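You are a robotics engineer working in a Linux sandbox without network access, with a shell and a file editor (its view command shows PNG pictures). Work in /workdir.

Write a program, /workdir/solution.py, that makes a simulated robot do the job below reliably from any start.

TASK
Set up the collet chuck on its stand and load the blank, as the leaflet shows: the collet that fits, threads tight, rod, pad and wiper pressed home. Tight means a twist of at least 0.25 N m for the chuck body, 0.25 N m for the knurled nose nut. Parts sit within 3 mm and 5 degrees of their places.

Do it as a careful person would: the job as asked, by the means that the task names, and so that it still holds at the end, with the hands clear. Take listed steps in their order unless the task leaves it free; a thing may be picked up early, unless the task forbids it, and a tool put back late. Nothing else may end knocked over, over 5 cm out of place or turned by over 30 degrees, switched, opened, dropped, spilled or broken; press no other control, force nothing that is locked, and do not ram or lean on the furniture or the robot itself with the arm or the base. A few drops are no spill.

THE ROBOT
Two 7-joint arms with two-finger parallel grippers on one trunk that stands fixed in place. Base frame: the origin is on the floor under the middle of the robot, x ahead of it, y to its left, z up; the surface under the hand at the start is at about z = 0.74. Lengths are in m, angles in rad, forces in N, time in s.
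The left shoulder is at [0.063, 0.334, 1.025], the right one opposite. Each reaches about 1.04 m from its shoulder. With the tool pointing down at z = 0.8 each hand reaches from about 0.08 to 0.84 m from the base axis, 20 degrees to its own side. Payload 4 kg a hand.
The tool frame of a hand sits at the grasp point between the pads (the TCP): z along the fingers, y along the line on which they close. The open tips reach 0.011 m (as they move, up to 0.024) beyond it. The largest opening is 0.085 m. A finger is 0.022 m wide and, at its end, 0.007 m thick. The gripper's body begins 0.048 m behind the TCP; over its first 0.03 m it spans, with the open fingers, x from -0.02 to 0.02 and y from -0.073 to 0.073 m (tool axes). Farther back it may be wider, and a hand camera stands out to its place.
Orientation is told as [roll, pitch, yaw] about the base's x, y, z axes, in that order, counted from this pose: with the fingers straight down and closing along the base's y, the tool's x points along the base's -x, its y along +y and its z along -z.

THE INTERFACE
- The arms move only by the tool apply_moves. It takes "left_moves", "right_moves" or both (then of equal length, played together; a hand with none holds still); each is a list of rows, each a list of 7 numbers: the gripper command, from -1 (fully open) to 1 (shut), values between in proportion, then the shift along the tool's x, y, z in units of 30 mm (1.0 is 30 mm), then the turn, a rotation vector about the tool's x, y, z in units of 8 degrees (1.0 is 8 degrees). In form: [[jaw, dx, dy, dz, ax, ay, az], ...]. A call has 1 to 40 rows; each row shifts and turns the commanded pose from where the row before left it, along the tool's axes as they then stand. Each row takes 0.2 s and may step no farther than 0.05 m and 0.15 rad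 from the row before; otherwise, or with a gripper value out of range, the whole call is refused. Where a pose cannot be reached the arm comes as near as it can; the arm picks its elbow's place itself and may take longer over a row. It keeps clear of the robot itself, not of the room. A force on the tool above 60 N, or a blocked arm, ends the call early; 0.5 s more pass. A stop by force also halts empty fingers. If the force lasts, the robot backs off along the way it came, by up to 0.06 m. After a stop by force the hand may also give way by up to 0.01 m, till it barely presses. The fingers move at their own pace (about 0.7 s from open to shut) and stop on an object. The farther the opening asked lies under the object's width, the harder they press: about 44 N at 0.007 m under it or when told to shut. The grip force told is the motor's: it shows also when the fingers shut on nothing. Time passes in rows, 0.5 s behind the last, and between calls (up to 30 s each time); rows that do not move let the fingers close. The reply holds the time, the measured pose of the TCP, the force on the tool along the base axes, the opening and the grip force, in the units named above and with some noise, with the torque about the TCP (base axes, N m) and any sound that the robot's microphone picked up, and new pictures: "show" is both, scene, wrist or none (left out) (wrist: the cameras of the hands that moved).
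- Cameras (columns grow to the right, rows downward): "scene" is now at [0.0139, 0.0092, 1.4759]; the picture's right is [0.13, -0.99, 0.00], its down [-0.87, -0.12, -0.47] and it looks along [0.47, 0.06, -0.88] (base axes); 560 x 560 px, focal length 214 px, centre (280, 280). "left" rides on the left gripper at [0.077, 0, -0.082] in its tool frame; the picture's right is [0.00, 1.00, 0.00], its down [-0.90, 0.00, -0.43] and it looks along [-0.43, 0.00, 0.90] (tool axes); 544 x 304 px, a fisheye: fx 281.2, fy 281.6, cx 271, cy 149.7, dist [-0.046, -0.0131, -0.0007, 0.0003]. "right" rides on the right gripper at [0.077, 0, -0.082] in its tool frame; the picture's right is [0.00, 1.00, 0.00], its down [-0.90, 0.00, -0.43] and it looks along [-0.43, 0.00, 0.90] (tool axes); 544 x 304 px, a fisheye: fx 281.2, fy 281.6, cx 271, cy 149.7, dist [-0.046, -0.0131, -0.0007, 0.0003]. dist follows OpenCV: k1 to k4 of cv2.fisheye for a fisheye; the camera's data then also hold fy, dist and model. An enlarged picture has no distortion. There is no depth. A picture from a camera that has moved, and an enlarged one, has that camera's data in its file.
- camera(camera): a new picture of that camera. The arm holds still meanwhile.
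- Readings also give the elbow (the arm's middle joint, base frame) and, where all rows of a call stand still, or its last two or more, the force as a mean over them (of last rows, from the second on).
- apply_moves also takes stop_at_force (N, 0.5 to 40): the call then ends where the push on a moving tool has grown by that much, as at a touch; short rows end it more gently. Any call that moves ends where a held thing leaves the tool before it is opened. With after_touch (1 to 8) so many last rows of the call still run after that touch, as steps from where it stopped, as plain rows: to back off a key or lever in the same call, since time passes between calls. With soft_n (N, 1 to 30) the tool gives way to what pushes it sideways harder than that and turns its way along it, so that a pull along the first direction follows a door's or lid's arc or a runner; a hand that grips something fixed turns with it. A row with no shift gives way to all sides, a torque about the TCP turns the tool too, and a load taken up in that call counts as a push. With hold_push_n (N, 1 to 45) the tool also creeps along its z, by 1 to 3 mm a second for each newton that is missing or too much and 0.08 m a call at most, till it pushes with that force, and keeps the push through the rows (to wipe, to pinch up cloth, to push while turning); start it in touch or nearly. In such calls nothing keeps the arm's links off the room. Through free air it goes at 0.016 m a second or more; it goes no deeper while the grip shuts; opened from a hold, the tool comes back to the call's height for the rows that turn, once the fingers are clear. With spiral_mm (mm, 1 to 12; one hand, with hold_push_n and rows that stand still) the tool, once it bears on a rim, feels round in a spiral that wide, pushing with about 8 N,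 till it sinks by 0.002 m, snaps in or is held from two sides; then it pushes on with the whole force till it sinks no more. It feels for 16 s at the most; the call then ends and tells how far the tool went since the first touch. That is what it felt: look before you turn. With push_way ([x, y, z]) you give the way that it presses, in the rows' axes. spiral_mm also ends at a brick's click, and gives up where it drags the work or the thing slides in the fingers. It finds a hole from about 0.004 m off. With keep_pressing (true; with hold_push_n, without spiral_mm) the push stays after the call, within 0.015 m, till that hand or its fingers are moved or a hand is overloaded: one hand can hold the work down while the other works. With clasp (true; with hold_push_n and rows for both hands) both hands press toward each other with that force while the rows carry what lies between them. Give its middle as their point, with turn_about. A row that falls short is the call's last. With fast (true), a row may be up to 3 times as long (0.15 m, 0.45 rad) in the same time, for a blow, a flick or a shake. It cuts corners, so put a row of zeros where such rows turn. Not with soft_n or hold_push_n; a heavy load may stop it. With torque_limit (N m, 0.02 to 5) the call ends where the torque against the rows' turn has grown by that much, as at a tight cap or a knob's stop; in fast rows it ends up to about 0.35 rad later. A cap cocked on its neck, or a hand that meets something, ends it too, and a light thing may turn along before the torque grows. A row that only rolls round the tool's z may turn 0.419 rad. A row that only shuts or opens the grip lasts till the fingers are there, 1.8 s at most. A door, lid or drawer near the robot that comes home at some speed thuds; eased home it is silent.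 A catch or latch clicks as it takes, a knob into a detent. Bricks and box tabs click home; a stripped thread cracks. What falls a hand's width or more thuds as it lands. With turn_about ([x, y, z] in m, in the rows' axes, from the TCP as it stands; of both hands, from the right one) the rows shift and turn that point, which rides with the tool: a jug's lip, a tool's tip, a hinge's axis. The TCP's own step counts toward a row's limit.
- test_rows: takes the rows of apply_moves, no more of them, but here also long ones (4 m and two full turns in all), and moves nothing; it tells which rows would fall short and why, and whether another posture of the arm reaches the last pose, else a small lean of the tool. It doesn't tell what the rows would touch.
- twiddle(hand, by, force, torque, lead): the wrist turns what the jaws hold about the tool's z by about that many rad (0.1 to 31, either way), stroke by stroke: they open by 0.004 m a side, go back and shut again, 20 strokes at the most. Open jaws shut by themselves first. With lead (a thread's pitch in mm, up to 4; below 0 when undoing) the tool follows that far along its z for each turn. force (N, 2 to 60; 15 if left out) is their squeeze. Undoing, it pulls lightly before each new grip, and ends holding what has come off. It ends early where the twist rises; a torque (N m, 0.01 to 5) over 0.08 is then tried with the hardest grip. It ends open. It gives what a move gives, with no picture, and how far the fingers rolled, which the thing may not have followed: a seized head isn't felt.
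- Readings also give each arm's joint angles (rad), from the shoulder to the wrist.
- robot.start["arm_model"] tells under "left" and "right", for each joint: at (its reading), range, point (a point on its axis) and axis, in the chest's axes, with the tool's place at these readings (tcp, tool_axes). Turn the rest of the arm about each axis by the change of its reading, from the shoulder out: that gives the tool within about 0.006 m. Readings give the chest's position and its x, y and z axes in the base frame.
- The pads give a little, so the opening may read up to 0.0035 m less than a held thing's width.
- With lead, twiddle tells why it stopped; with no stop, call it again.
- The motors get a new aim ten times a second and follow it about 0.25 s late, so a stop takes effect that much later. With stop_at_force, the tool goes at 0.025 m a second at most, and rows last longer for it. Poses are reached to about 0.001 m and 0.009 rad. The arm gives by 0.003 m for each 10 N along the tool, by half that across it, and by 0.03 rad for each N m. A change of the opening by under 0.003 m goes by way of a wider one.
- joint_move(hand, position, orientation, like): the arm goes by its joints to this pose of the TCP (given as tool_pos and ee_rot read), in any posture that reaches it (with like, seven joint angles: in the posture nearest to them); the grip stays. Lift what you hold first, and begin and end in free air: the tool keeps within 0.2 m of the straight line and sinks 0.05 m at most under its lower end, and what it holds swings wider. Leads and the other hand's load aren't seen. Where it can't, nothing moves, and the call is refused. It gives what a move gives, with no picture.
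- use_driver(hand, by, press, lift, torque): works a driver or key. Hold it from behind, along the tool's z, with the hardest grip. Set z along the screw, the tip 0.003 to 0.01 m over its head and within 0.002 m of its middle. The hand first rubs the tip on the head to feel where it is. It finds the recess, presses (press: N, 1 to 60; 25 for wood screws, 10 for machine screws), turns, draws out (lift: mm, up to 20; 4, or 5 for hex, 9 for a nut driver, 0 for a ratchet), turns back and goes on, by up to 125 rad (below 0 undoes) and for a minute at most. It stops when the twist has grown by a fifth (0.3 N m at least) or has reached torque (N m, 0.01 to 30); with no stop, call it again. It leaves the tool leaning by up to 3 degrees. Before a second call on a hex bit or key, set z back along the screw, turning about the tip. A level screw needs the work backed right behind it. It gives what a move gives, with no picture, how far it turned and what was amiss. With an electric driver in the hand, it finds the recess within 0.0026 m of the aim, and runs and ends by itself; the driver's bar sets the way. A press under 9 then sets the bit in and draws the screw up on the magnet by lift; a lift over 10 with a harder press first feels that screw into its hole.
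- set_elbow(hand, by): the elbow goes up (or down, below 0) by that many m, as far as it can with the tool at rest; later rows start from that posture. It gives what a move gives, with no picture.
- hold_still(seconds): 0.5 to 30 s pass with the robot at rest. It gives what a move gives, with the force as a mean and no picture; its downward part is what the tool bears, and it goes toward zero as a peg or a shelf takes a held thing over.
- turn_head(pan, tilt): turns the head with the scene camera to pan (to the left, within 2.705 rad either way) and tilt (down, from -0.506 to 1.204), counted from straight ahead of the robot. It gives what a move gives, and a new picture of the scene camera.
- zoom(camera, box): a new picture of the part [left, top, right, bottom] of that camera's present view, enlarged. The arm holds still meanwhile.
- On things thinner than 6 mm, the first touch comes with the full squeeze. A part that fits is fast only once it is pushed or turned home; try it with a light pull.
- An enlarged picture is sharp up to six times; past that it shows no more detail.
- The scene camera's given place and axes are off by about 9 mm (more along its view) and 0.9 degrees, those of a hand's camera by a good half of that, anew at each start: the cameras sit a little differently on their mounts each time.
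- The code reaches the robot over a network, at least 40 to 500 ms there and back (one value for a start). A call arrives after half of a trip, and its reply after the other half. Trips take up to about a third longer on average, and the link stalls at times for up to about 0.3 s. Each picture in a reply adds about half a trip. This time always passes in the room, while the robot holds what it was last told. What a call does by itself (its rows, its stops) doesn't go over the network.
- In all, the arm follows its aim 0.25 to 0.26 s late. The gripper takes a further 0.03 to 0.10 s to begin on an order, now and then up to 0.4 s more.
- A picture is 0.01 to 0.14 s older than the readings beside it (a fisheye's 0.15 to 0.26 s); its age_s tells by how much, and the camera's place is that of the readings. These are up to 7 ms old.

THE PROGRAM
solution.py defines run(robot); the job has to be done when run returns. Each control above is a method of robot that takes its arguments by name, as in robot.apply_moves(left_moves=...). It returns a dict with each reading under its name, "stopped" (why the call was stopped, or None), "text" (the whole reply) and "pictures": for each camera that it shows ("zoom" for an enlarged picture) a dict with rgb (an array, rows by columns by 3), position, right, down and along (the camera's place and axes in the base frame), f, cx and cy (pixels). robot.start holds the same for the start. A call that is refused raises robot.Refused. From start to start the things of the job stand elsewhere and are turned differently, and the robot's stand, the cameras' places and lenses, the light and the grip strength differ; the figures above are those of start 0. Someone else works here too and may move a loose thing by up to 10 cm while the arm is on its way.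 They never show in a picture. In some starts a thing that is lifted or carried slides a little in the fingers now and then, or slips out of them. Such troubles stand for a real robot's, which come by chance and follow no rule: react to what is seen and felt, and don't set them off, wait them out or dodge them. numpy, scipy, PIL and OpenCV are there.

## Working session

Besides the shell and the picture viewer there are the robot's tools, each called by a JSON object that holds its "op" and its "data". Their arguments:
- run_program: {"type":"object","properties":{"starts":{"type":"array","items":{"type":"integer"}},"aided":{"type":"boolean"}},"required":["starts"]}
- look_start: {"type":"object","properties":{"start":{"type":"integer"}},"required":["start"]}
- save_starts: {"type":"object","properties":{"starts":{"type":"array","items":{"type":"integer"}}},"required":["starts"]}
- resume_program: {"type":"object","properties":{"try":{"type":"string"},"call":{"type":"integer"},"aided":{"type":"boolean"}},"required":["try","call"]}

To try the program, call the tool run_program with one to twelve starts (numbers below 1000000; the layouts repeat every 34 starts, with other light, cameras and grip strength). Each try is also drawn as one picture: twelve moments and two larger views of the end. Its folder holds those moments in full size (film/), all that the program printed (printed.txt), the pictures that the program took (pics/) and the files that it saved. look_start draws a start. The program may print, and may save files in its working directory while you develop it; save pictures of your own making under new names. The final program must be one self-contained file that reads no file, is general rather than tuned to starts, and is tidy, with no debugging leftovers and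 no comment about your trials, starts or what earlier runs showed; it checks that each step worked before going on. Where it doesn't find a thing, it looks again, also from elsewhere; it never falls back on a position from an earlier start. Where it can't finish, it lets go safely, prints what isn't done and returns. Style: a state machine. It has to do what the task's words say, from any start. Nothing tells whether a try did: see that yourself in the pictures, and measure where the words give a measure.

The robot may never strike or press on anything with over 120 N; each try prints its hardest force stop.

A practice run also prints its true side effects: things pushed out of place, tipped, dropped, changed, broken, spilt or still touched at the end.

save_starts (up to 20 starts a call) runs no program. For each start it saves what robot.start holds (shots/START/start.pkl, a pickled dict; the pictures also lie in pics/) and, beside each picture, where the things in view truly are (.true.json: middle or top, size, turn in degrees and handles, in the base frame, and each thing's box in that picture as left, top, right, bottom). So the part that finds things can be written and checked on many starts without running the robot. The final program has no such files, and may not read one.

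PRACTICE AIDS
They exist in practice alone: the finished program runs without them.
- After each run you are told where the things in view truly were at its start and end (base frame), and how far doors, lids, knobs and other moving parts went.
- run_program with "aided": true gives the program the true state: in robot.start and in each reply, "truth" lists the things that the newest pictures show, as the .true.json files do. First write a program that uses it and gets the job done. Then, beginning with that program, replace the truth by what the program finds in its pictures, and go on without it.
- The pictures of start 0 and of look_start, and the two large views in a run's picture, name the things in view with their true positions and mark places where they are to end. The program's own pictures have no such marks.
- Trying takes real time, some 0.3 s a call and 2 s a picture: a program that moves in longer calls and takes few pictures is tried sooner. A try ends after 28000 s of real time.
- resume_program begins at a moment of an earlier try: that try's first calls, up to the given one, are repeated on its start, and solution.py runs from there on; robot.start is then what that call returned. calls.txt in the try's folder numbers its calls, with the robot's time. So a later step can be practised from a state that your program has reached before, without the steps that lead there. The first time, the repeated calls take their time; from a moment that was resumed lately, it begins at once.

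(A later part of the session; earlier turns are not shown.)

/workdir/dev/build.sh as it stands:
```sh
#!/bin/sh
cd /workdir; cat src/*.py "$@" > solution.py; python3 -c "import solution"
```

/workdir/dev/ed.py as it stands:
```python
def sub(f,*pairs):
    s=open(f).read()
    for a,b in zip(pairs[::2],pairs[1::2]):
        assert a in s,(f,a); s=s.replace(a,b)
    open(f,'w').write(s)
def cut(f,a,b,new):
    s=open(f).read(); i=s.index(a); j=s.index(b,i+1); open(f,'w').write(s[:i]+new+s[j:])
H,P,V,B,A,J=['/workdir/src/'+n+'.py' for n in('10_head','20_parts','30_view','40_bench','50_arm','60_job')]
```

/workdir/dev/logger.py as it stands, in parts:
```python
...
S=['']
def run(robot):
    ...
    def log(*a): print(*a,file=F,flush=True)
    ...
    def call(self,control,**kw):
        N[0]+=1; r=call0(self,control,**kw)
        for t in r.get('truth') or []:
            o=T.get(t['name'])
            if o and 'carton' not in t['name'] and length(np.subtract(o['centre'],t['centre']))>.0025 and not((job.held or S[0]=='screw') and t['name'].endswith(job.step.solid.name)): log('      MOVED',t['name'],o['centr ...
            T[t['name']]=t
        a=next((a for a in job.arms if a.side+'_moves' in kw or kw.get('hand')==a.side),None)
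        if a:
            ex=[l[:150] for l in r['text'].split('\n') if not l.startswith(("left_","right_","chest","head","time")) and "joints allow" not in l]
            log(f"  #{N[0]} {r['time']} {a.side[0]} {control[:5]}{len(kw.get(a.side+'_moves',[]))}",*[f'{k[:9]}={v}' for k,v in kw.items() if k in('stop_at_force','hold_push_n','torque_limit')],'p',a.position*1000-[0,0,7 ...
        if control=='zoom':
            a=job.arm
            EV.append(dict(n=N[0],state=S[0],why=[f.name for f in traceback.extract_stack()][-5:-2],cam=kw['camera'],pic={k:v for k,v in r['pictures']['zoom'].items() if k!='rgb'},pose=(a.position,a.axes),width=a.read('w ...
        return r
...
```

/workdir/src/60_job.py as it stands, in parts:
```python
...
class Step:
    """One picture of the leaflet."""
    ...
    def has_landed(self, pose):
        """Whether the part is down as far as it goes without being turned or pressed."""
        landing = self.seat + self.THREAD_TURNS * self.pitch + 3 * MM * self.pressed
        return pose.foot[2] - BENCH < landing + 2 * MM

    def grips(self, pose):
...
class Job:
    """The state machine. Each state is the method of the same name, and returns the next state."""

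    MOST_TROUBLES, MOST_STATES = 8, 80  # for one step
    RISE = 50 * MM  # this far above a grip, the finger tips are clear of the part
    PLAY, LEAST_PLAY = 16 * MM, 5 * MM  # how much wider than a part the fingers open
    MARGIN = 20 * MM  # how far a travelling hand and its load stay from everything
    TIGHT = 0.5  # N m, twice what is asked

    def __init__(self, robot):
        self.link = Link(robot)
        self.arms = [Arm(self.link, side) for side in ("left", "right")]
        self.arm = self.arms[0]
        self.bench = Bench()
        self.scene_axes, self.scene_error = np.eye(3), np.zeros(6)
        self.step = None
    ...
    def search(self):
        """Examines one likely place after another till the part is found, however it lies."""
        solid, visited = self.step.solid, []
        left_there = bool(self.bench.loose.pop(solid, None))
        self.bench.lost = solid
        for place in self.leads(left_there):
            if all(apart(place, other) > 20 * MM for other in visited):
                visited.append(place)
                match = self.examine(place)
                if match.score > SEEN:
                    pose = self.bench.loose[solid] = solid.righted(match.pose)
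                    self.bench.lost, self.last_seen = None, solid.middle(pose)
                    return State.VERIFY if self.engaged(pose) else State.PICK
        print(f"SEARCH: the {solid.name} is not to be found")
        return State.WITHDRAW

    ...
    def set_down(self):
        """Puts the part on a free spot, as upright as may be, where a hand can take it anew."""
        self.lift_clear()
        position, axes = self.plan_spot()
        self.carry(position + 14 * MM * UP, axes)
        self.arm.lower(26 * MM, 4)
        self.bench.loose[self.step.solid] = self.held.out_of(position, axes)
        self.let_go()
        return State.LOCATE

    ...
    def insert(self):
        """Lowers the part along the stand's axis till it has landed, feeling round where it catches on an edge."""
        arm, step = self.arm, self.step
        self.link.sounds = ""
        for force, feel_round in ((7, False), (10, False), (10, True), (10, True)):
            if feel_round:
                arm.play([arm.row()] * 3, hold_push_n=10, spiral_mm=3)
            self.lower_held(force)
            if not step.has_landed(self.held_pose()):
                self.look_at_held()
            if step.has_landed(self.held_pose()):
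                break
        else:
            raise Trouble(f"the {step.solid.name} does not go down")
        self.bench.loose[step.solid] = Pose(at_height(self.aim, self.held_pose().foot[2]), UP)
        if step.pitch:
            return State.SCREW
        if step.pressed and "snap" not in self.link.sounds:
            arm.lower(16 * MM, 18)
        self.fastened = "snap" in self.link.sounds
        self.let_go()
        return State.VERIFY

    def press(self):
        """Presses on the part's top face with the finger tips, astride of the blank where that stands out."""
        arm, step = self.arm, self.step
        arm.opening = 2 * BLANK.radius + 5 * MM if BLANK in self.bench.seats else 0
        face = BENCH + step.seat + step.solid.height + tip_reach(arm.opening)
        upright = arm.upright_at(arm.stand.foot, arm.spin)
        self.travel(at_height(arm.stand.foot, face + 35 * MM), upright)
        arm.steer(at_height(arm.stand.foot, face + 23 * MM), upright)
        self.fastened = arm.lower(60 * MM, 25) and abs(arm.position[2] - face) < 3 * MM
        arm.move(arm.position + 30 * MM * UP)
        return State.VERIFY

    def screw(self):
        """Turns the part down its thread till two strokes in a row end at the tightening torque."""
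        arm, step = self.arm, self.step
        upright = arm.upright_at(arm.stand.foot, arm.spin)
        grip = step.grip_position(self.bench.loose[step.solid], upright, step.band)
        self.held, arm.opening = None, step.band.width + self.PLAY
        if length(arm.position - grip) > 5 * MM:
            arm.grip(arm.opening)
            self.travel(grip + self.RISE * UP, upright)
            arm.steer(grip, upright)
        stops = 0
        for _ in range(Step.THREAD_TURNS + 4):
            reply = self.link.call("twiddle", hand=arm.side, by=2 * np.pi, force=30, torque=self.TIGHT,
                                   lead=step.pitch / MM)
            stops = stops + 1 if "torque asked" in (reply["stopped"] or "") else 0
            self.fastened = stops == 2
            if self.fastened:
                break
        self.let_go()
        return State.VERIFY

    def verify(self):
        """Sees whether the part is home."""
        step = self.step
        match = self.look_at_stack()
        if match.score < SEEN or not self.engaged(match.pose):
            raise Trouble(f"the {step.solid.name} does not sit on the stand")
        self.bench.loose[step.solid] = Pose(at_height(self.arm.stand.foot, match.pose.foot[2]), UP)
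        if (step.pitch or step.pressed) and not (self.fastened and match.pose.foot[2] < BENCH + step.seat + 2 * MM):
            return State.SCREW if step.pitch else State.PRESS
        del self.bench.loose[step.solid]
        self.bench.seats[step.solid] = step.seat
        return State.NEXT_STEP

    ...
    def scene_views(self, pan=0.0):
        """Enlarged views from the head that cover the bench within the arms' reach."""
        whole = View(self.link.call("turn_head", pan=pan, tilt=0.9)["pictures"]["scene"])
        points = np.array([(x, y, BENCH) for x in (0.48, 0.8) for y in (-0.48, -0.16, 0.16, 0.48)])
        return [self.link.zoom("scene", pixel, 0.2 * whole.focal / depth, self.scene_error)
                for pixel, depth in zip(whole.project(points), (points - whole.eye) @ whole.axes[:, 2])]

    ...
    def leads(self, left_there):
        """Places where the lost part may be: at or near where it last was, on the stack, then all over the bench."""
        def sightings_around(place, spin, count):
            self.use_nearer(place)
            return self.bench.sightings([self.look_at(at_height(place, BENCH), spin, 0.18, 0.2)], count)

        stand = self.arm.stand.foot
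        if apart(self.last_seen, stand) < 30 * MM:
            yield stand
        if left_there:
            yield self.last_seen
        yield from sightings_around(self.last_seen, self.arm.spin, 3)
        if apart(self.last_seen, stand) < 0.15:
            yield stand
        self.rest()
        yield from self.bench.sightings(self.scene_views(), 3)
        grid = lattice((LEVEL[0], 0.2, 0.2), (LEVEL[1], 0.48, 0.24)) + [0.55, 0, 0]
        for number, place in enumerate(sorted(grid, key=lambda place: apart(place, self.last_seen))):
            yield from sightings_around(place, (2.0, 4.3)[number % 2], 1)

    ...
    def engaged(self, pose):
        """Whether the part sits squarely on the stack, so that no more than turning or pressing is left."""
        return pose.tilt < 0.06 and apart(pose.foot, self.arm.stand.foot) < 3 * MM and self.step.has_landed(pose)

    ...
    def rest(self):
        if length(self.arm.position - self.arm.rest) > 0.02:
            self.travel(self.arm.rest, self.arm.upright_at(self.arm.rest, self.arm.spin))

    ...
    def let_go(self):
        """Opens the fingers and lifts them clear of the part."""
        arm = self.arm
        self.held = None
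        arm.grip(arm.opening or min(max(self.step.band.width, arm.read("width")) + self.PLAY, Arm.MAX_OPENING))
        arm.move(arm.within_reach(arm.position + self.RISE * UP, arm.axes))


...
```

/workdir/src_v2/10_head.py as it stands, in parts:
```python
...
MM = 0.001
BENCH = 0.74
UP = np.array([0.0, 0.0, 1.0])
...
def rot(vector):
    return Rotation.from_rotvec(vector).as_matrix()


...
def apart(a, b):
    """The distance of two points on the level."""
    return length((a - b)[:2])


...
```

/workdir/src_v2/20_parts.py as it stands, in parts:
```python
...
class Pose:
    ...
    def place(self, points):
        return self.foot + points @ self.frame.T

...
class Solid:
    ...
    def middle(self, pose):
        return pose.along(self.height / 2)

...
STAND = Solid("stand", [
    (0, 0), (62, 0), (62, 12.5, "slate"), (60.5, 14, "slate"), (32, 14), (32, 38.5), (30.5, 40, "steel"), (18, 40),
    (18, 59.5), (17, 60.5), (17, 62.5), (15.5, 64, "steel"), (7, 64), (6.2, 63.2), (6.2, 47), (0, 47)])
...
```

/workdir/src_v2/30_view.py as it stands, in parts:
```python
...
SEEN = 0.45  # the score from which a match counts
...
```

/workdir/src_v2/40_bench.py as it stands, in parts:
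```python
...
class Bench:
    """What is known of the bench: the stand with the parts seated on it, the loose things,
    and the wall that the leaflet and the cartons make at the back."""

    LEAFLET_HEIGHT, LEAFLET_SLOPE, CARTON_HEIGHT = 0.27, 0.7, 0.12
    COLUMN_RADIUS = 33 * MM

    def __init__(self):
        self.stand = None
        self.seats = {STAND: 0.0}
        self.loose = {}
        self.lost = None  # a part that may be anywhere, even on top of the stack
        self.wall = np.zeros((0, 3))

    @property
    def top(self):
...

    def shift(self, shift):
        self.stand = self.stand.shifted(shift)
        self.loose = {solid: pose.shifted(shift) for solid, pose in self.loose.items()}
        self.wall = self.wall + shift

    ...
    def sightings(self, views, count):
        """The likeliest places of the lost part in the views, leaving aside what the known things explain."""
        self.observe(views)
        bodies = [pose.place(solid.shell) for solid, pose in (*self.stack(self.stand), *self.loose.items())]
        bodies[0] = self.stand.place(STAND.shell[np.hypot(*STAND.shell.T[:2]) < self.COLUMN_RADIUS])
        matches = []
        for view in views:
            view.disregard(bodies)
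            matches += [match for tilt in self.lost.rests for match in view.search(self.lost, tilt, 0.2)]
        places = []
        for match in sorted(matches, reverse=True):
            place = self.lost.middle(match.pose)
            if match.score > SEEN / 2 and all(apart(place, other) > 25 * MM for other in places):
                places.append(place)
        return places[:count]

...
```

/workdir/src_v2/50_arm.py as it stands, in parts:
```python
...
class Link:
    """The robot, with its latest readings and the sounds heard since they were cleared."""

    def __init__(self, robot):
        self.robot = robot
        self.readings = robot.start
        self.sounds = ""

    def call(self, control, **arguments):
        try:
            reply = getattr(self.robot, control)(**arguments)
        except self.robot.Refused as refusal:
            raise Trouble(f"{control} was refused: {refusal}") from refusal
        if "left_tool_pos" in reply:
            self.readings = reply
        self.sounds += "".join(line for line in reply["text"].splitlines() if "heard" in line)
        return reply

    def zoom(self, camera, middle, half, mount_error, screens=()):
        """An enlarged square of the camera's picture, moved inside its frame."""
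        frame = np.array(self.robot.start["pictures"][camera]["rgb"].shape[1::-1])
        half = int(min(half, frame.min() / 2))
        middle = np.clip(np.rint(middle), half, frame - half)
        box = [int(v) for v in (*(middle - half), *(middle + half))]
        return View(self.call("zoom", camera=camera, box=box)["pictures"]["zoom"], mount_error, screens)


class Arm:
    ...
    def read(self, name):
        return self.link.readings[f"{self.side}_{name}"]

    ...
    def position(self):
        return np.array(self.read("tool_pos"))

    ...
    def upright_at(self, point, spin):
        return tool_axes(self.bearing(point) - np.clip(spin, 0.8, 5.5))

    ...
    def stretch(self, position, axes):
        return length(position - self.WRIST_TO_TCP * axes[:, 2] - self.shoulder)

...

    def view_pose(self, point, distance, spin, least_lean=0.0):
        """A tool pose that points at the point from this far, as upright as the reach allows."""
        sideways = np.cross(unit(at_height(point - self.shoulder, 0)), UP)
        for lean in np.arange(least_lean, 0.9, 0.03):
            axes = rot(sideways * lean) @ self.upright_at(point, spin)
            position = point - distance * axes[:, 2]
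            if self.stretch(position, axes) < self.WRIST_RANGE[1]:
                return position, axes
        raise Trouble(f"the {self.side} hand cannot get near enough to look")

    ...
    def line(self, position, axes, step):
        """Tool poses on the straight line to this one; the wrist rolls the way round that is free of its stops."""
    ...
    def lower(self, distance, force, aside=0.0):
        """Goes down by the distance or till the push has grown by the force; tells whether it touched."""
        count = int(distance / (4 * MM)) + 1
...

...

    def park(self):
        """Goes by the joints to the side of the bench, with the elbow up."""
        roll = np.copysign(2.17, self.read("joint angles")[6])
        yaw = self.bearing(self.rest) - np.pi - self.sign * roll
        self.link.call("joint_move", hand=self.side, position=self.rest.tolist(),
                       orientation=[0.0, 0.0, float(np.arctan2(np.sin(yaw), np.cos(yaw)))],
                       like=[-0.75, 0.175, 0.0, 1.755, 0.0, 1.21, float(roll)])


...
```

{"op": "resume_program", "data": {"try": "016_start19", "call": 324, "aided": true}}

```text
start 19: the program ran to its end; ended at 1380 s after 33 calls; force stops 0; side effects: ck nut is still touched; picture: runs/018_start19/film.png
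truly, at the start (base frame, m): blue spacer ring middle [0.684, 0.052, 0.745], turned -120.0 degrees; red band collet middle [0.698, -0.028, 0.761], turned 9.0 degrees; slim sleeve blank middle [0.744, -0.346, 0.775], turned -57.0 degrees; bronze thrust ring middle [0.644, 0.25, 0.744], turned 158.0 degrees; stop rod middle [0.536, -0.041, 0.762], turned 164.0 degrees; brass stop pad middle [0.607, 0.111, 0.747], turned -48.0 degrees; chuck body middle [0.619, 0.432, 0.771], turned 173.0 degrees; knurled nose nut middle [0.639, -0.15, 0.758], turned 121.0 degrees; orange wiper ring middle [0.539, -0.229, 0.747], turned 32.0 degrees; green band collet middle [0.56, -0.16, 0.761], turned -90.0 degrees; stop rod holder middle [0.56, 0.18, 0.749], turned -90.0 degrees
truly, at the end (base frame, m): blue spacer ring middle [0.595, 0.009, 0.785], turned -128.0 degrees; red band collet middle [0.594, 0.01, 0.848], turned 15.0 degrees; slim sleeve blank middle [0.595, 0.01, 0.871], turned -29.0 degrees; bronze thrust ring middle [0.594, 0.01, 0.868], turned 134.0 degrees; stop rod middle [0.595, 0.01, 0.81], turned 171.0 degrees; brass stop pad middle [0.595, 0.01, 0.829], turned -58.0 degrees; chuck body middle [0.595, 0.01, 0.821], turned 120.0 degrees; knurled nose nut middle [0.595, 0.01, 0.861], turned 129.0 degrees; orange wiper ring middle [0.539, -0.229, 0.747], turned 32.0 degrees; green band collet middle [0.56, -0.16, 0.761], turned -90.0 degrees; stop rod holder middle [0.56, 0.18, 0.749], turned -90.0 degrees; chuck leaflet middle [0.853, 0.006, 0.873], turned -94.0 degrees
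force 21.5 0.0577 [('body', 119.0, 0.821), (' nut', 131.0, 0.861)]
[0.18, 0.21, 0.16, 0.06, 0.25, 0.26, 0.14, 0.07, 0.32, 0.37, 0.37, 0.38, 0.22, 0.24, 0.39, 0.32] [('body', 119.0, 0.821), (' nut', 118.0, 0.861)]
[0.17, -0.09, -0.12, -0.17, -0.27, -0.23, -0.36, -0.43, -0.35, -0.36, -0.2, -0.12, -0.31, -0.26, -0.26, -0.14] [('body', 120.0, 0.821), (' nut', 129.0, 0.861)]
```

```bash
cd /workdir && sed -n '/== INSERT sleeve/,/== NEXT_STEP sleeve/p;/== INSERT orange/,/== NEXT_STEP orange/p' runs/016_start14/log.txt | sed 's/ J \[.*//; s/stopped in row/row/;s/the force on the tool changed by//' | cut -c1-200; grep -c "== PRESS" runs/016*/log.txt; grep -c snap runs/016*/log.txt
```

```text
== INSERT sleeve blank (call 291) cpu 78
  #292 1521.3 r apply3 stop_at_f=7.0 p [595.2 -90.2 187.5] spin 5.5 lean 0.005 F [ 0.6 -0.6 -1.2] w 24.9
  #293 1522.6 r apply3 stop_at_f=7.4 p [595.1 -90.  179.4] spin 5.5 lean 0.005 F [-0.1  0.2 -0.3] w 24.9
  #294 1523.9 r apply3 stop_at_f=6.5 p [595.  -89.9 170.4] spin 5.5 lean 0.004 F [-0.2  0.1 -1.1] w 24.9
  #295 1525.1 r apply3 stop_at_f=7.300000000000001 p [595.3 -90.  163.1] spin 5.5 lean 0.004 F [-0.5 -0.4 -0.2] w 24.9
  #296 1526.6 r apply3 stop_at_f=6.4 p [595.9 -90.  160.5] spin 5.5 lean 0.004 F [-0.6 -0.5  0.6] w 24.9 row 3 (right hand):  as much as was asked; the commanded pose now lies on the row's line, as fa
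  #297 1528.3 r apply5 stop_at_f=18 p [596.  -90.  152.8] spin 5.5 lean 0.007 F [-2.9  0.7 12.5] w 24.5
  #298 1529.8 r apply1 p [596.3 -90.1 152.6] spin 5.5 lean 0.007 F [-0.1  0.8  0. ] w 41.0
  #299 1531.6 r apply5 p [595.2 -90.7 195.4] spin 5.5 lean 0.003 F [-2.1  0.4  0.3] w 41.0
== VERIFY sleeve blank (call 299) cpu 78
  #300 1533.1 r apply4 p [597.1 -90.4 210.4] spin 5.5 lean 0.003 F [ 0.9  0.6 -0.7] w 85.3
    @301 fit eeve blank 0.86 [596.  -90.5 131.7] tilt 0.1 tool [  0.6   0.6 113.7] | T [596. -90. 131.] tilt 0 yaw 103.0
== PRESS sleeve blank (call 301) cpu 78
  #302 1535.7 r apply4 p [595.  -89.3 224.5] spin 5.5 lean 0.003 F [-0.3  0.8 -0.2] w 0.0
  #303 1537.0 r apply3 p [595.2 -89.2 213.8] spin 5.5 lean 0.004 F [0.4 0.7 0.1] w 0.0
  #304 1538.1 r apply2 p [595.8 -91.1 212.9] spin 5.5 lean 0.005 F [ 0.4 -0.3 -0.8] w 0.0
  #305 1539.2 r apply2 p [595.4 -89.7 213. ] spin 5.5 lean 0.004 F [ 0.6 -0.4  0. ] w 0.0
  #306 1542.3 r apply16 stop_at_f=25 p [595.9 -90.3 190.2] spin 5.5 lean 0.004 F [-0.5  0.5  2.6] w 0.0 row 12 (right hand):  as much as was asked; the commanded pose now lies on the row's line, as fa
  #307 1543.8 r apply4 p [595.  -90.7 220.3] spin 5.5 lean 0.004 F [-0.1 -0.8 -0.2] w 0.0
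== VERIFY sleeve blank (call 307) cpu 78
  #308 1545.3 r apply4 p [595.6 -89.2 210.9] spin 5.5 lean 0.006 F [-0.2 -0.2 -0.6] w 84.8
    @309 fit eeve blank 0.86 [595.9 -89.8 131.5] tilt 0.3 tool [ -0.3  -0.2 114.4] | T [596. -90. 131.] tilt 0 yaw 103.0
== NEXT_STEP sleeve blank (call 309) cpu 79
== INSERT orange wiper ring (call 542) cpu 103
  #543 3855.9 r apply3 stop_at_f=7.0 p [594.4 -89.2 190.3] spin 4.1 lean 0.004 F [-0.1  0.7  0.1] w 42.0
  #544 3857.2 r apply3 stop_at_f=7.6000000000000005 p [595.2 -89.  183. ] spin 4.1 lean 0.004 F [0.3 0.4 0.5] w 42.0
  #545 3858.5 r apply3 stop_at_f=7.2 p [594.  -89.1 174. ] spin 4.1 lean 0.004 F [-1.3  0.2  0.7] w 42.0
  #546 3859.7 r apply3 stop_at_f=7.0 p [594.4 -89.6 167.4] spin 4.1 lean 0.002 F [-0.6  1.2  1.8] w 42.0
  #547 3861.0 r apply3 stop_at_f=5.9 p [594.1 -89.3 166.2] spin 4.1 lean 0.006 F [-1.9  0.1  1.8] w 42.0 row 3 (right hand):  as much as was asked; the commanded pose now lies on the row's line, as fa
  #548 3862.7 r apply5 stop_at_f=18 p [594.8 -89.9 161.2] spin 4.1 lean 0.000 F [-5.6 -0.8 16.9] w 42.0
  #549 3864.2 r apply1 p [594.8 -90.  161.2] spin 4.1 lean 0.000 F [ 0.4 -0.9 -0.2] w 58.2
  #550 3865.9 r apply5 p [594.8 -89.9 199.7] spin 4.1 lean 0.005 F [-0.9  0.2 -0.4] w 58.2
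== VERIFY orange wiper ring (call 550) cpu 103
  #551 3867.4 r apply4 p [595.7 -89.  211.1] spin 4.1 lean 0.005 F [ 0.5 -0.5 -0.6] w 85.1
    @552 fit wiper ring 0.81 [594.7 -89.8 143.4] tilt 0.7 tool [-0.   1.1 74.7] | T [595. -90. 143.] tilt 4 yaw 4.0
== PRESS orange wiper ring (call 552) cpu 103
  #553 3869.5 r apply4 p [595.3 -90.4 206.1] spin 4.1 lean 0.000 F [-0.6 -0.4 -0.2] w 29.5
  #554 3870.8 r apply3 p [595.4 -90.1 193.7] spin 4.1 lean 0.000 F [ 0.3  0.5 -0.4] w 29.5
  #555 3874.0 r apply16 stop_at_f=25 p [596.2 -89.5 171.6] spin 4.1 lean 0.005 F [-1.1  0.4  0.7] w 29.9 heard: snap row 12 (right hand):  as much as was asked; the commanded pose now lies on the row'
  #556 3875.4 r apply4 p [596.4 -90.8 201.7] spin 4.1 lean 0.005 F [-0.7 -0.3 -0.7] w 29.7
== VERIFY orange wiper ring (call 556) cpu 103
  #557 3877.0 r apply4 p [596.1 -89.6 211. ] spin 4.1 lean 0.002 F [0.2 0.2 0.7] w 85.2
    @558 fit wiper ring 0.83 [595.3 -90.1 141.4] tilt 0.2 tool [-0.4  0.7 76.7] | T [595. -90. 141.] tilt 0 yaw 5.0
== NEXT_STEP orange wiper ring (call 558) cpu 104
runs/016_start14/log.txt:3
runs/016_start15/log.txt:1
runs/016_start16/log.txt:1
runs/016_start17/log.txt:2
runs/016_start18/log.txt:2
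runs/016_start19/log.txt:1
runs/016_start20/log.txt:1
runs/016_start21/log.txt:1
runs/016_start14/log.txt:3
runs/016_start15/log.txt:3
runs/016_start16/log.txt:3
runs/016_start17/log.txt:3
runs/016_start18/log.txt:3
runs/016_start19/log.txt:3
runs/016_start20/log.txt:3
runs/016_start21/log.txt:3
```

```bash
cd /workdir && for r in runs/016_* runs/015_start39 runs/015_start44 runs/012_start2 runs/011_start{1,2,3,5,6}; do echo -n "$r: "; awk '/^== /{s=$2" "$3$4} /heard/{match($0,/heard: [a-z]+/); printf "[%s %s] ", s, substr($0,RSTART+7,RLENGTH-7)} /^== PRESS/{printf "P(%s) ", $4}' $r/log.txt | sed 's/INSERT //g' | cut -c1-330; echo; done; sed -n '/== INSERT stop rod/,/== NEXT_STEP stop/p' runs/016_start17/log.txt | sed 's/ J \[.*//; s/stopped in row/row/;s/the force on the tool changed by//' | cut -c1-170
```

```text
runs/016_start14: [stoprod snap] P(rod) [brassstop snap] P(blank) P(wiper) [PRESS orangewiper snap] 

runs/016_start15: [stoprod snap] [brassstop snap] P(blank) [orangewiper snap] 

runs/016_start16: [stoprod snap] [brassstop snap] P(blank) [orangewiper snap] 

runs/016_start17: [stoprod snap] [brassstop snap] P(blank) P(wiper) [PRESS orangewiper snap] 

runs/016_start18: [stoprod snap] [brassstop snap] P(blank) P(wiper) [PRESS orangewiper snap] 

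runs/016_start19: [stoprod snap] [brassstop snap] P(blank) [orangewiper snap] 

runs/016_start20: [stoprod snap] [brassstop snap] P(blank) [orangewiper snap] 

runs/016_start21: [stoprod snap] [brassstop snap] P(blank) [orangewiper snap] 

runs/015_start39: [stoprod snap] [DROP brassstop thud] [brassstop snap] [DROP sleeveblank thud] P(blank) [DROP bronzethrust thud] [DROP orangewiper thud] [orangewiper snap] 

runs/015_start44: [stoprod snap] [brassstop snap] [DROP bluespacer thud] P(blank) [DROP orangewiper thud] [orangewiper snap] 

runs/012_start2: [stoprod snap] P(rod) P(rod) [brassstop snap] P(blank) [orangewiper snap] 

runs/011_start1: [stoprod snap] [brassstop snap] [INSPECT brassstop pop] [brassstop snap] [brassstop pop] [sleeveblank snap] 

runs/011_start2: [stoprod snap] [RECOVER brassstop thud] 

runs/011_start3: [stoprod snap] [ALIGN brassstop thud] 

runs/011_start5: [stoprod snap] [brassstop snap] [orangewiper snap] 

runs/011_start6: [stoprod snap] [brassstop snap] [ALIGN redband thud] 

== INSERT stop rod (call 50) cpu 18
  #51 89.3 l apply3 stop_at_f=7.0 p [594.5  59.5 108.5] spin 2.2 lean 0.006 F [-0.6  0.1 -0.4] w 12.2
  #52 90.5 l apply3 stop_at_f=7.7 p [594.6  59.3 101.4] spin 2.2 lean 0.009 F [0.1 1.4 0.3] w 12.2
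  #53 92.0 l apply3 stop_at_f=7.0 p [594.4  59.8  98.5] spin 2.2 lean 0.006 F [0.  1.5 0.4] w 12.2 heard: snap row 3 (left hand):  as much as was asked; the commanded pos
  #54 93.0 l apply1 p [593.9  58.9  98.7] spin 2.2 lean 0.006 F [-0.9 -0.6  0.4] w 28.2
  #55 94.6 l apply5 p [594.7  58.4 150.1] spin 2.2 lean 0.008 F [-0.2  0.9 -0.1] w 28.2
== VERIFY stop rod (call 55) cpu 18
  #56 96.1 l apply4 p [594.8  60.4 136. ] spin 2.2 lean 0.003 F [-0.3 -0.4  0.5] w 85.1
    @57 fit stop rod 0.73 [595.3  59.   71.2] tilt 0.0 tool [-0.2  1.2 86.8] | T [595.  60.  70.] tilt 0 yaw -156.0
== NEXT_STEP stop rod (call 57) cpu 18
```

```bash
cd /workdir && grep -h "pop" runs/011_start1/log.txt | cut -c1-200; cat > dev/a6.py <<'E'
import re,glob,sys,numpy as np
from collections import defaultdict
np.set_printoptions(precision=1,suppress=True,linewidth=220)
D=defaultdict(list)
for f in sorted(sum((glob.glob(f'/workdir/runs/{p}/log.txt') for p in sys.argv[1:]),[])):
    for l in open(f):
        if l.startswith('=='): st=l.split()[1]
        m=re.match(r'\s+@(\d+) fit (.*) ([\d.]+) \[(.*?)\] tilt ([\d.]+) .*T \[(.*?)\] tilt (\d+)',l)
        if m and st in('VERIFY','PICK'):
            e=np.array(m[4].split(),float)-np.array(m[6].split(),float)
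            if abs(e).max()<15: D[st,m[2]].append((float(m[3]),*e,f.split('/')[-2][9:]+':'+m[1]))
for k,v in sorted(D.items()):
    a=np.array([x[:4] for x in v]); print(*k,len(a),'score min %.2f (%s) med %.2f'%(a[:,0].min(),v[a[:,0].argmin()][4],np.median(a[:,0])),'xy max %.1f'%np.hypot(a[:,1],a[:,2]).max(),'z %.1f..%.1f'%(a[:,3].min(),a[:,3].max()))
E
python3 dev/a6.py '016*' '015*' '012_start2'; grep -h -A7 "== PRESS" runs/016*/log.txt runs/012_start2/log.txt| grep -E "PRESS|stop_at" | cut -c1-120 | paste - - | awk '{print $4,$5,$16,$17,$18}' | sort | tr '\n' ';'
```

```text
  #76 126.3 l apply6 p [596.3 159.5 134.3] spin 3.0 lean 0.009 F [-0.3  1.1  0.1] w 20.9 heard: pop
  #91 141.7 l apply3 stop_at_f=10 p [596.6 159.5  92.9] spin 3.0 lean 0.014 F [-0.1  2.   2.8] w 20.4 heard: pop stopped in row 3 (left hand): the force on the tool changed by as much as was asked; th
PICK and collet 32 score min 0.61 (37:412) med 0.72 xy max 1.6 z -0.4..0.9
PICK chuck body 30 score min 0.55 (39:346) med 0.69 xy max 2.6 z -0.2..1.6
PICK d nose nut 34 score min 0.66 (20:297) med 0.77 xy max 1.3 z -0.9..0.3
PICK eeve blank 36 score min 0.70 (21:185) med 0.86 xy max 1.5 z -0.8..0.8
PICK hrust ring 32 score min 0.84 (15:310) med 0.90 xy max 2.1 z 0.6..1.5
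PICK pacer ring 37 score min 0.85 (17:92) med 0.91 xy max 2.2 z -0.8..1.0
PICK s stop pad 48 score min 0.67 (15:102) med 0.88 xy max 1.8 z 0.0..1.3
PICK stop rod 66 score min 0.59 (42:235) med 0.74 xy max 3.4 z -0.1..1.5
PICK wiper ring 56 score min 0.50 (44:612) med 0.87 xy max 1.8 z -1.1..0.8
VERIFY and collet 12 score min 0.70 (39:425) med 0.76 xy max 2.2 z 1.0..1.7
VERIFY chuck body 18 score min 0.62 (44:372) med 0.66 xy max 1.6 z -0.4..0.9
VERIFY d nose nut 24 score min 0.65 (19:392) med 0.73 xy max 1.5 z -0.6..1.2
VERIFY eeve blank 22 score min 0.79 (15:304) med 0.86 xy max 1.6 z -0.7..0.9
VERIFY hrust ring 11 score min 0.76 (15:330) med 0.84 xy max 1.7 z 0.2..1.5
VERIFY pacer ring 12 score min 0.75 (2:133) med 0.80 xy max 1.5 z -0.5..1.3
VERIFY s stop pad 12 score min 0.78 (16:80) med 0.88 xy max 1.6 z -0.8..1.0
VERIFY stop rod 15 score min 0.67 (20:55) med 0.77 xy max 2.1 z -0.6..2.4
VERIFY wiper ring 14 score min 0.80 (19:451) med 0.82 xy max 1.3 z -0.1..1.5
apply16 stop_at_f=25 -0.3 1.2] w;blank (call -90.3 190.2] spin;blank (call 10.2 190.3] spin;blank (call 109.3 190.4] spin;blank (call 109.6 190.4] spin;blank (call 110.9 190.5] spin;blank (call 111.3 190.5] spin;blank (call 9.5 190.1] spin;blank (call cpu 65 ;rod (call -90.7 116.1] spin;rod (call 110.9 116.1] spin;rod (call 111.4 116. ];wiper ring [595.3 -89.9 172.;wiper ring [596.2 -89.5 171.6];
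```

```bash
cd /workdir && for r in runs/016_* runs/015_* runs/012_* runs/011_* ; do awk -v r=${r#runs/} '/^== /{s=$2; p=$3" "$4} /MOVED/{ if (s!="DROP") print r,s,p,"::",$0}' $r/log.txt | sed 's/  */ /g' | cut -c1-150; done | grep -v -E "(ALIGN|RECOVER|SET_DOWN) (.*) :: MOVED (slim )?\2" | head -70
```

```text
016_start14 PICK red band :: MOVED red band collet [0.421, -0.136, 0.761] [0.403, -0.222, 0.761] 0
016_start18 PICK blue spacer :: MOVED blue spacer ring [0.42, -0.001, 0.745] [0.453, 0.09, 0.745] 0
016_start18 PRESS orange wiper :: MOVED orange wiper ring [0.595, -0.09, 0.884] [0.595, -0.09, 0.881] 0
016_start19 PICK knurled nose :: MOVED knurled nose nut [0.639, -0.15, 0.758] [0.627, -0.224, 0.758] 0
015_start37 SEARCH stop rod :: MOVED chuck leaflet [0.866, 0.012, 0.873] [0.869, 0.012, 0.873] 0
015_start42 PICK stop rod :: MOVED red band collet [0.728, -0.165, 0.761] [0.728, -0.168, 0.761] 0
015_start42 WITHDRAW stop rod :: MOVED stop rod [0.754, -0.121, 0.75] [0.318, 0.58, 1.022] 136
012_start2 PICK red band :: MOVED red band collet [0.619, -0.167, 0.761] [0.564, -0.138, 0.761] 0
011_start1 SCREW chuck body :: MOVED chuck body [0.595, 0.16, 0.832] [0.595, 0.16, 0.828] 0
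011_start1 SCREW chuck body :: MOVED chuck body [0.595, 0.16, 0.828] [0.595, 0.16, 0.825] 0
011_start1 SCREW chuck body :: MOVED chuck body [0.595, 0.16, 0.825] [0.595, 0.16, 0.821] 0
011_start10 SCREW chuck body :: MOVED chuck body [0.595, -0.04, 0.832] [0.595, -0.04, 0.828] 0
011_start10 SCREW chuck body :: MOVED chuck body [0.595, -0.04, 0.828] [0.595, -0.04, 0.824] 0
011_start10 SCREW chuck body :: MOVED chuck body [0.595, -0.04, 0.824] [0.595, -0.04, 0.821] 0
011_start12 SCREW chuck body :: MOVED chuck body [0.595, 0.01, 0.832] [0.595, 0.01, 0.828] 0
011_start12 SCREW chuck body :: MOVED chuck body [0.595, 0.01, 0.828] [0.595, 0.01, 0.825] 0
011_start12 SCREW chuck body :: MOVED chuck body [0.595, 0.01, 0.825] [0.595, 0.01, 0.821] 0
011_start3 PICK brass stop :: MOVED brass stop pad [0.662, 0.301, 0.747] [0.66, 0.299, 0.747] 0
011_start5 SCREW chuck body :: MOVED chuck body [0.595, -0.09, 0.832] [0.595, -0.09, 0.828] 0
011_start5 SCREW chuck body :: MOVED chuck body [0.595, -0.09, 0.828] [0.595, -0.09, 0.825] 0
011_start5 SCREW chuck body :: MOVED chuck body [0.595, -0.09, 0.825] [0.595, -0.09, 0.821] 0
011_start5 PICK red band :: MOVED red band collet [0.478, -0.074, 0.761] [0.456, -0.169, 0.761] 0
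011_start6 PICK brass stop :: MOVED brass stop pad [0.536, 0.13, 0.747] [0.482, 0.157, 0.747] 0
011_start6 SCREW chuck body :: MOVED chuck body [0.645, -0.042, 0.832] [0.645, -0.04, 0.829] 0
011_start6 SCREW chuck body :: MOVED chuck body [0.645, -0.04, 0.829] [0.645, -0.04, 0.825] 0
011_start6 SCREW chuck body :: MOVED chuck body [0.645, -0.04, 0.825] [0.645, -0.04, 0.822] 0
011_start8 PICK brass stop :: MOVED brass stop pad [0.609, 0.295, 0.747] [0.566, 0.227, 0.747] 0
011_start8 SCREW chuck body :: MOVED chuck body [0.645, -0.04, 0.832] [0.645, -0.04, 0.828] 0
011_start8 SCREW chuck body :: MOVED chuck body [0.645, -0.04, 0.828] [0.645, -0.04, 0.824] 0
011_start8 SCREW chuck body :: MOVED chuck body [0.645, -0.04, 0.824] [0.645, -0.04, 0.821] 0
011_start9 SCREW chuck body :: MOVED chuck body [0.595, 0.01, 0.832] [0.595, 0.01, 0.828] 0
011_start9 SCREW chuck body :: MOVED chuck body [0.595, 0.01, 0.828] [0.595, 0.01, 0.825] 0
011_start9 SCREW chuck body :: MOVED chuck body [0.595, 0.01, 0.825] [0.595, 0.01, 0.821] 0
```

```bash
cd /workdir && grep -B12 -A6 "MOVED chuck leaflet" runs/015_start37/log.txt | cut -c1-190; grep -B6 -A3 "fell short" runs/015_start46/log.txt | cut -c1-250
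```

```text
    @49 examine [594.7  11. ] 0.0 [   0.    0. -718.] tilt 0.0 | T [589. -64.  14.] tilt 66 yaw -42.0 cpu 16
  #50 116.4 l apply4 p [594.5  16.4 180.6] spin 4.8 lean 0.002 F [-0.7  0.4 -0.1] w 84.9
  #52 122.9 l apply6 p [572.5  44.9 139.3] spin 4.8 lean 0.004 F [ 0.1  0.  -0.5] w 84.9
  #55 127.6 l apply16 p [572.5  44.4 119.8] spin 3.0 lean 0.004 F [ 0.4 -0.3 -0.4] w 84.9 J [ 0.6  0.8  0.2  1.2 -0.1  1.1  0. ]
    @57 examine [572.4  44.4] 0.0 [   0.    0. -718.] tilt 0.0 | T [589. -64.  14.] tilt 66 yaw -42.0 cpu 12
  #58 141.5 l apply6 p [557.6 -26.5 139.7] spin 3.0 lean 0.002 F [-0.1 -0.6  0.1] w 84.9
  #61 146.4 l apply16 p [558.  -24.9 120. ] spin 4.9 lean 0.002 F [-0.4  0.6  0.7] w 84.9 J [ 0.5  0.9 -0.3  1.1  0.2  1.2  1.6]
    @63 examine [557.7 -25.8] 0.0 [   0.    0. -718.] tilt 0.0 | T [589. -64.  14.] tilt 66 yaw -42.0 cpu 13
  #64 161.8 l apply5 p [619.5 -25.8 139.2] spin 4.9 lean 0.003 F [-0.1 -0.9 -0.2] w 84.9
  #67 166.6 l apply16 p [618.6 -27.  121. ] spin 3.0 lean 0.007 F [-0.7  0.6 -0.6] w 84.9 J [ 0.6  1.   0.1  0.8 -0.1  1.3 -0.1]
    @69 examine [619.1 -26.2] 0.0 [   0.    0. -718.] tilt 0.0 | T [589. -64.  14.] tilt 66 yaw -42.0 cpu 13
  #70 186.5 l apply27 p [330.6 583.4 297.1] spin 3.1 lean 0.005 F [-0.2 -0.8  0.4] w 84.9 J [-0.3  0.2  0.5  1.7 -0.1  1.3  0. ]
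      MOVED chuck leaflet [0.866, 0.012, 0.873] [0.869, 0.012, 0.873] 0
  #80 226.4 r apply26 p [ 814.6 -153.   138.1] spin 3.9 lean 0.240 F [-0.6  0.1 -0.4] w 85.1 J [ 0.3  1.2  0.4  0.4 -0.4  1.3 -0.7]
  #83 231.1 r apply16 p [ 809.  -155.2  156.4] spin 2.1 lean 0.244 F [0.2 0.4 0. ] w 85.1 J [ 0.3  1.1  0.2  0.5 -0.2  1.3  1.1]
    @85 examine [ 842.  -147.1] 0.35 [ 832.6 -158.8   47.3] tilt 87.0 | T [589. -64.  14.] tilt 66 yaw -42.0 cpu 12
  #86 246.7 r apply12 p [580.2 -24.5 120.3] spin 2.1 lean 0.005 F [-0.1 -0.2 -1. ] w 85.1
  #89 251.5 r apply16 p [580.7 -22.4 139.9] spin 3.9 lean 0.003 F [-0.6  0.1  0.8] w 85.1 J [ 0.8  0.9  0.5  1.1 -0.4  1.2 -0.5]
    @91 examine [580.1 -23.3] 0.62 [588.4 -64.5  14.2] tilt 66.5 | T [589. -64.  14.] tilt 66 yaw -42.0 cpu 11
    @167 examine [885.6 354.2] 0.21 [870.9 342.7  66.2] tilt 88.0 | T [558.  35.  33.] tilt 43 yaw -103.0 cpu 15
  #168 590.5 l apply19 p [351.  237.6 180.1] spin 2.0 lean 0.003 F [0.9 1.1 0. ] w 85.3 J [ 0.7  0.2  0.4  2.1 -0.1  0.8 -1. ]
  #170 600.6 l apply15 p [ 48.8  48.4 119.1] spin 2.0 lean 0.005 F [ 0.2 -0.1  0.1] w 85.3 J [ 1.5  0.3 -0.1  2.3  0.   0.6 -1.2]
  #173 605.4 l apply16 p [ 48.9  51.  120.5] spin 3.8 lean 0.007 F [ 0.1  0.3 -0.9] w 85.3 J [ 1.2  0.3 -0.6  2.3  0.3  0.6  0.3]
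    @175 examine [49.  49.4] 0.02 [36.5 56.9 22. ] tilt 0.0 | T [558.  35.  33.] tilt 43 yaw -103.0 cpu 15
  #176 623.2 l apply26 p [100.3 146.3 121.7] spin 3.6 lean 0.005 F [-1.  -0.5  0.2] w 85.3 left hand out of reach, approached as far as the arm can: row 5 (row 5: joint 4 at its end (1 is at the shoulder); short by 0.025 m and 0.105 rad) J [ 0.7  0.1
!! TROUBLE the left hand did not arrive: it fell short | T [558.  35.  33.] tilt 43 yaw -103.0
== RECOVER stop rod (call 176) cpu 368
  #177 624.2 l apply1 p [100.2 146.2 121.7] spin 3.6 lean 0.005 F [0.7 0.1 0.1] w 85.3
  #178 626.0 l apply5 p [101.3 145.2 171. ] spin 3.6 lean 0.006 F [ 1.  -0.6 -0.3] w 85.3
```

```bash
cd /workdir && grep -h -o "heard: [a-z, ]*" runs/*/log.txt | sed 's/ stopped.*//' | sort | uniq -c; cat > /tmp/e1.py <<'E'
exec(open('/workdir/dev/ed.py').read())
sub(A,'''    """The robot, with its latest readings and the sounds heard since they were cleared."""''','''    """The robot, with its latest readings and the latest sound that it heard."""''',
'self.sounds = ""','self.sound = ""',
'''        self.sounds += "".join(line for line in reply["text"].splitlines() if "heard" in line)
''','''        self.sound = next((line for line in reply["text"].splitlines() if line.startswith("heard")), self.sound)
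''',
'''    def view_pose(self, point, distance, spin, least_lean=0.0):
        """A tool pose that points at the point from this far, as upright as the reach allows."""''',
'''    def view_pose(self, point, distance, spin, lean=0.0):
        """A tool pose that points at the point from this far, leaning outward as nearly so as the reach allows."""''',
'''        for lean in np.arange(least_lean, 0.9, 0.03):
            axes = rot(sideways * lean) @ self.upright_at(point, spin)
''','''        for more in sorted(np.arange(-20, 30) * 0.03, key=abs):
            axes = rot(sideways * (lean + more)) @ self.upright_at(point, spin)
''',
'            if self.stretch(position, axes) < self.WRIST_RANGE[1]:','            if self.WRIST_RANGE[0] < self.stretch(position, axes) < self.WRIST_RANGE[1]:',
'''    def park(self):''','''    def twist(self, angle, torque, pitch):
        """Turns what is between the fingers along its thread; tells whether the twist rose to the torque."""
        reply = self.link.call("twiddle", hand=self.side, by=angle, force=30, torque=torque,
                               lead=float(np.copysign(pitch / MM, angle)))
        return "torque asked" in (reply["stopped"] or "")

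    def park(self):''')
sub(B,'''    def shift(self, shift):''','''    def accessible(self, place):
        """Whether the place is on the bench and in front of the wall."""
        return self.NEAR_EDGE < place[0] < self.wall[np.abs(self.wall[:, 1] - place[1]) < 0.01, 0].min(initial=1.0)

    def shift(self, shift):''',
'    COLUMN_RADIUS = 33 * MM\n','    COLUMN_RADIUS = 33 * MM\n    NEAR_EDGE = 0.2\n',
'if match.score > SEEN / 2 and all(','if match.score > SEEN / 2 and self.accessible(place) and all(')
sub(J,'''        landing = self.seat + self.THREAD_TURNS * self.pitch + 3 * MM * self.pressed
        return pose.foot[2] - BENCH < landing + 2 * MM
''','''        return pose.foot[2] - BENCH - self.seat < self.THREAD_TURNS * self.pitch + (5.5 if self.pressed else 3.5) * MM

    def is_home(self, pose):
        return pose.foot[2] - BENCH - self.seat < (2.3 if self.pitch else 3.5) * MM
''',
'self.link.sounds = ""','self.link.sound = ""',
'''        if step.pressed and "snap" not in self.link.sounds:
            arm.lower(16 * MM, 18)
        self.fastened = "snap" in self.link.sounds
        self.let_go()
''','''        if step.pressed and not self.link.sound.endswith("snap"):
            arm.lower(12 * MM, 18)
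        self.let_go()
        self.fastened = self.link.sound.endswith("snap")
''',
'arm.lower(60 * MM, 25) and abs(arm.position[2] - face) < 3 * MM','arm.lower(60 * MM, 28) and abs(arm.position[2] - face) < 2 * MM',
'(self.fastened and match.pose.foot[2] < BENCH + step.seat + 2 * MM)','(self.fastened and step.is_home(match.pose))',
'apart(pose.foot, self.arm.stand.foot) < 3 * MM and','apart(pose.foot, self.arm.stand.foot) < 4 * MM and',
'    TIGHT = 0.5  # N m, twice what is asked','    TIGHT, AMPLY_TIGHT = 0.3, 0.5  # N m; the pads of a weak gripper slip between the two',
'''                if match.score > SEEN:
                    pose = self.bench.loose''','''                if match.score > SEEN and self.bench.accessible(solid.middle(match.pose)):
                    pose = self.bench.loose''',
'''        if apart(self.last_seen, stand) < 0.15:
            yield stand
        self.rest()
        yield from self.bench.sightings(self.scene_views(), 3)
''','''        yield self.last_seen
        self.rest()
        yield from self.bench.sightings(self.scene_views(), 3)
        yield stand
        yield from (stand + rot(UP * angle) @ [STAND.radius, 0, 0] for angle in np.arange(8) * np.pi / 4)
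''')
cut(J,'        stops = 0\n','        self.let_go()','''        if self.fastened:  # tight before it is home: the thread has not taken properly
            arm.twist(-2 * np.pi, 2 * self.AMPLY_TIGHT, step.pitch)
        for _ in range(Step.THREAD_TURNS + 3):
            self.fastened = (arm.twist(2 * np.pi, self.TIGHT, step.pitch)
                             and any(arm.twist(0.7, torque, step.pitch) for torque in (self.AMPLY_TIGHT, self.TIGHT)))
            if self.fastened or apart(arm.position, grip) > 5 * MM:
                break
''')
sub(J,'"""Turns the part down its thread till two strokes in a row end at the tightening torque."""','"""Turns the part down its thread till it is tight, and confirms that with a further, harder stroke."""')
s=open('dev/logger.py').read()
s=s.replace("round(a.read('width')*1000,1),*ex","round(a.read('width')*1000,1),*([a.read('finger_force')] if S[0]=='inspect' else []),*ex")
open('dev/logger.py','w').write(s)
E
python3 /tmp/e1.py && cat > dev/hd.py <<'E'


def DEV(job,robot,log,T):
    seen=set(); home=Step.is_home
    def is_home(self,pose):
        if self.pitch and self.solid not in seen: seen.add(self.solid); log('== FAKE not home'); return False
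        return home(self,pose)
    Step.is_home=is_home
E
dev/build.sh dev/logger.py dev/hd.py
```

```text
      7 heard: pop
     68 heard: snap
     48 heard: thud
      4 heard: thud, thud
```

{"op": "run_program", "data": {"starts": [14,19], "aided": true}}

```text
start 14: the program ran to its end; ended at 998 s after 368 calls; force stops 0; side effects: none; picture: runs/019_start14/film.png
truly, at the start (base frame, m): blue spacer ring middle [0.747, 0.272, 0.745], turned 15.0 degrees; red band collet middle [0.421, -0.136, 0.761], turned -155.0 degrees; slim sleeve blank middle [0.542, -0.163, 0.775], turned 90.0 degrees; bronze thrust ring middle [0.541, 0.367, 0.744], turned -170.0 degrees; stop rod middle [0.683, 0.167, 0.762], turned 143.0 degrees; brass stop pad middle [0.47, 0.261, 0.747], turned -67.0 degrees; chuck body middle [0.67, -0.001, 0.771], turned 150.0 degrees; knurled nose nut middle [0.477, -0.305, 0.758], turned 128.0 degrees; orange wiper ring middle [0.647, -0.306, 0.747], turned -18.0 degrees; green band collet middle [0.56, -0.26, 0.761], turned -90.0 degrees; stop rod holder middle [0.56, 0.08, 0.749], turned -90.0 degrees
truly, at the end (base frame, m): blue spacer ring middle [0.595, -0.09, 0.785], turned -18.0 degrees; red band collet middle [0.596, -0.09, 0.848], turned -142.0 degrees; slim sleeve blank middle [0.596, -0.09, 0.871], turned 99.0 degrees; bronze thrust ring middle [0.596, -0.09, 0.868], turned 115.0 degrees; stop rod middle [0.595, -0.09, 0.81], turned 120.0 degrees; brass stop pad middle [0.595, -0.09, 0.829], turned -96.0 degrees; chuck body middle [0.595, -0.09, 0.821], turned 132.0 degrees; knurled nose nut middle [0.595, -0.09, 0.861], turned 133.0 degrees; orange wiper ring middle [0.595, -0.09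, 0.881], turned 4.0 degrees; tee-handle hex key middle [0.59, 0.815, 0.795], turned 0.0 degrees; key holder middle [0.59, 0.815, 0.762], turned -90.0 degrees
The chuck is set up and the blank is loaded.

start 19: the program ran to its end; ended at 1005 s after 347 calls; force stops 0; side effects: none; picture: runs/019_start19/film.png
truly, at the start (base frame, m): blue spacer ring middle [0.684, 0.052, 0.745], turned -120.0 degrees; red band collet middle [0.698, -0.028, 0.761], turned 9.0 degrees; slim sleeve blank middle [0.744, -0.346, 0.775], turned -57.0 degrees; bronze thrust ring middle [0.644, 0.25, 0.744], turned 158.0 degrees; stop rod middle [0.536, -0.041, 0.762], turned 164.0 degrees; brass stop pad middle [0.607, 0.111, 0.747], turned -48.0 degrees; chuck body middle [0.619, 0.432, 0.771], turned 173.0 degrees; knurled nose nut middle [0.639, -0.15, 0.758], turned 121.0 degrees; orange wiper ring middle [0.539, -0.229, 0.747], turned 32.0 degrees; green band collet middle [0.56, -0.16, 0.761], turned -90.0 degrees; stop rod holder middle [0.56, 0.18, 0.749], turned -90.0 degrees
truly, at the end (base frame, m): blue spacer ring middle [0.596, 0.01, 0.785], turned -128.0 degrees; red band collet middle [0.595, 0.01, 0.848], turned 14.0 degrees; slim sleeve blank middle [0.595, 0.009, 0.871], turned -27.0 degrees; bronze thrust ring middle [0.595, 0.009, 0.868], turned 134.0 degrees; stop rod middle [0.595, 0.01, 0.81], turned 171.0 degrees; brass stop pad middle [0.595, 0.01, 0.829], turned -57.0 degrees; chuck body middle [0.595, 0.01, 0.821], turned 128.0 degrees; knurled nose nut middle [0.595, 0.01, 0.861], turned 121.0 degrees; orange wiper ring middle [0.595, 0.01, 0.881], turned 52.0 degrees
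PICK: the chuck body is not where it was
The chuck is set up and the blank is loaded.
```

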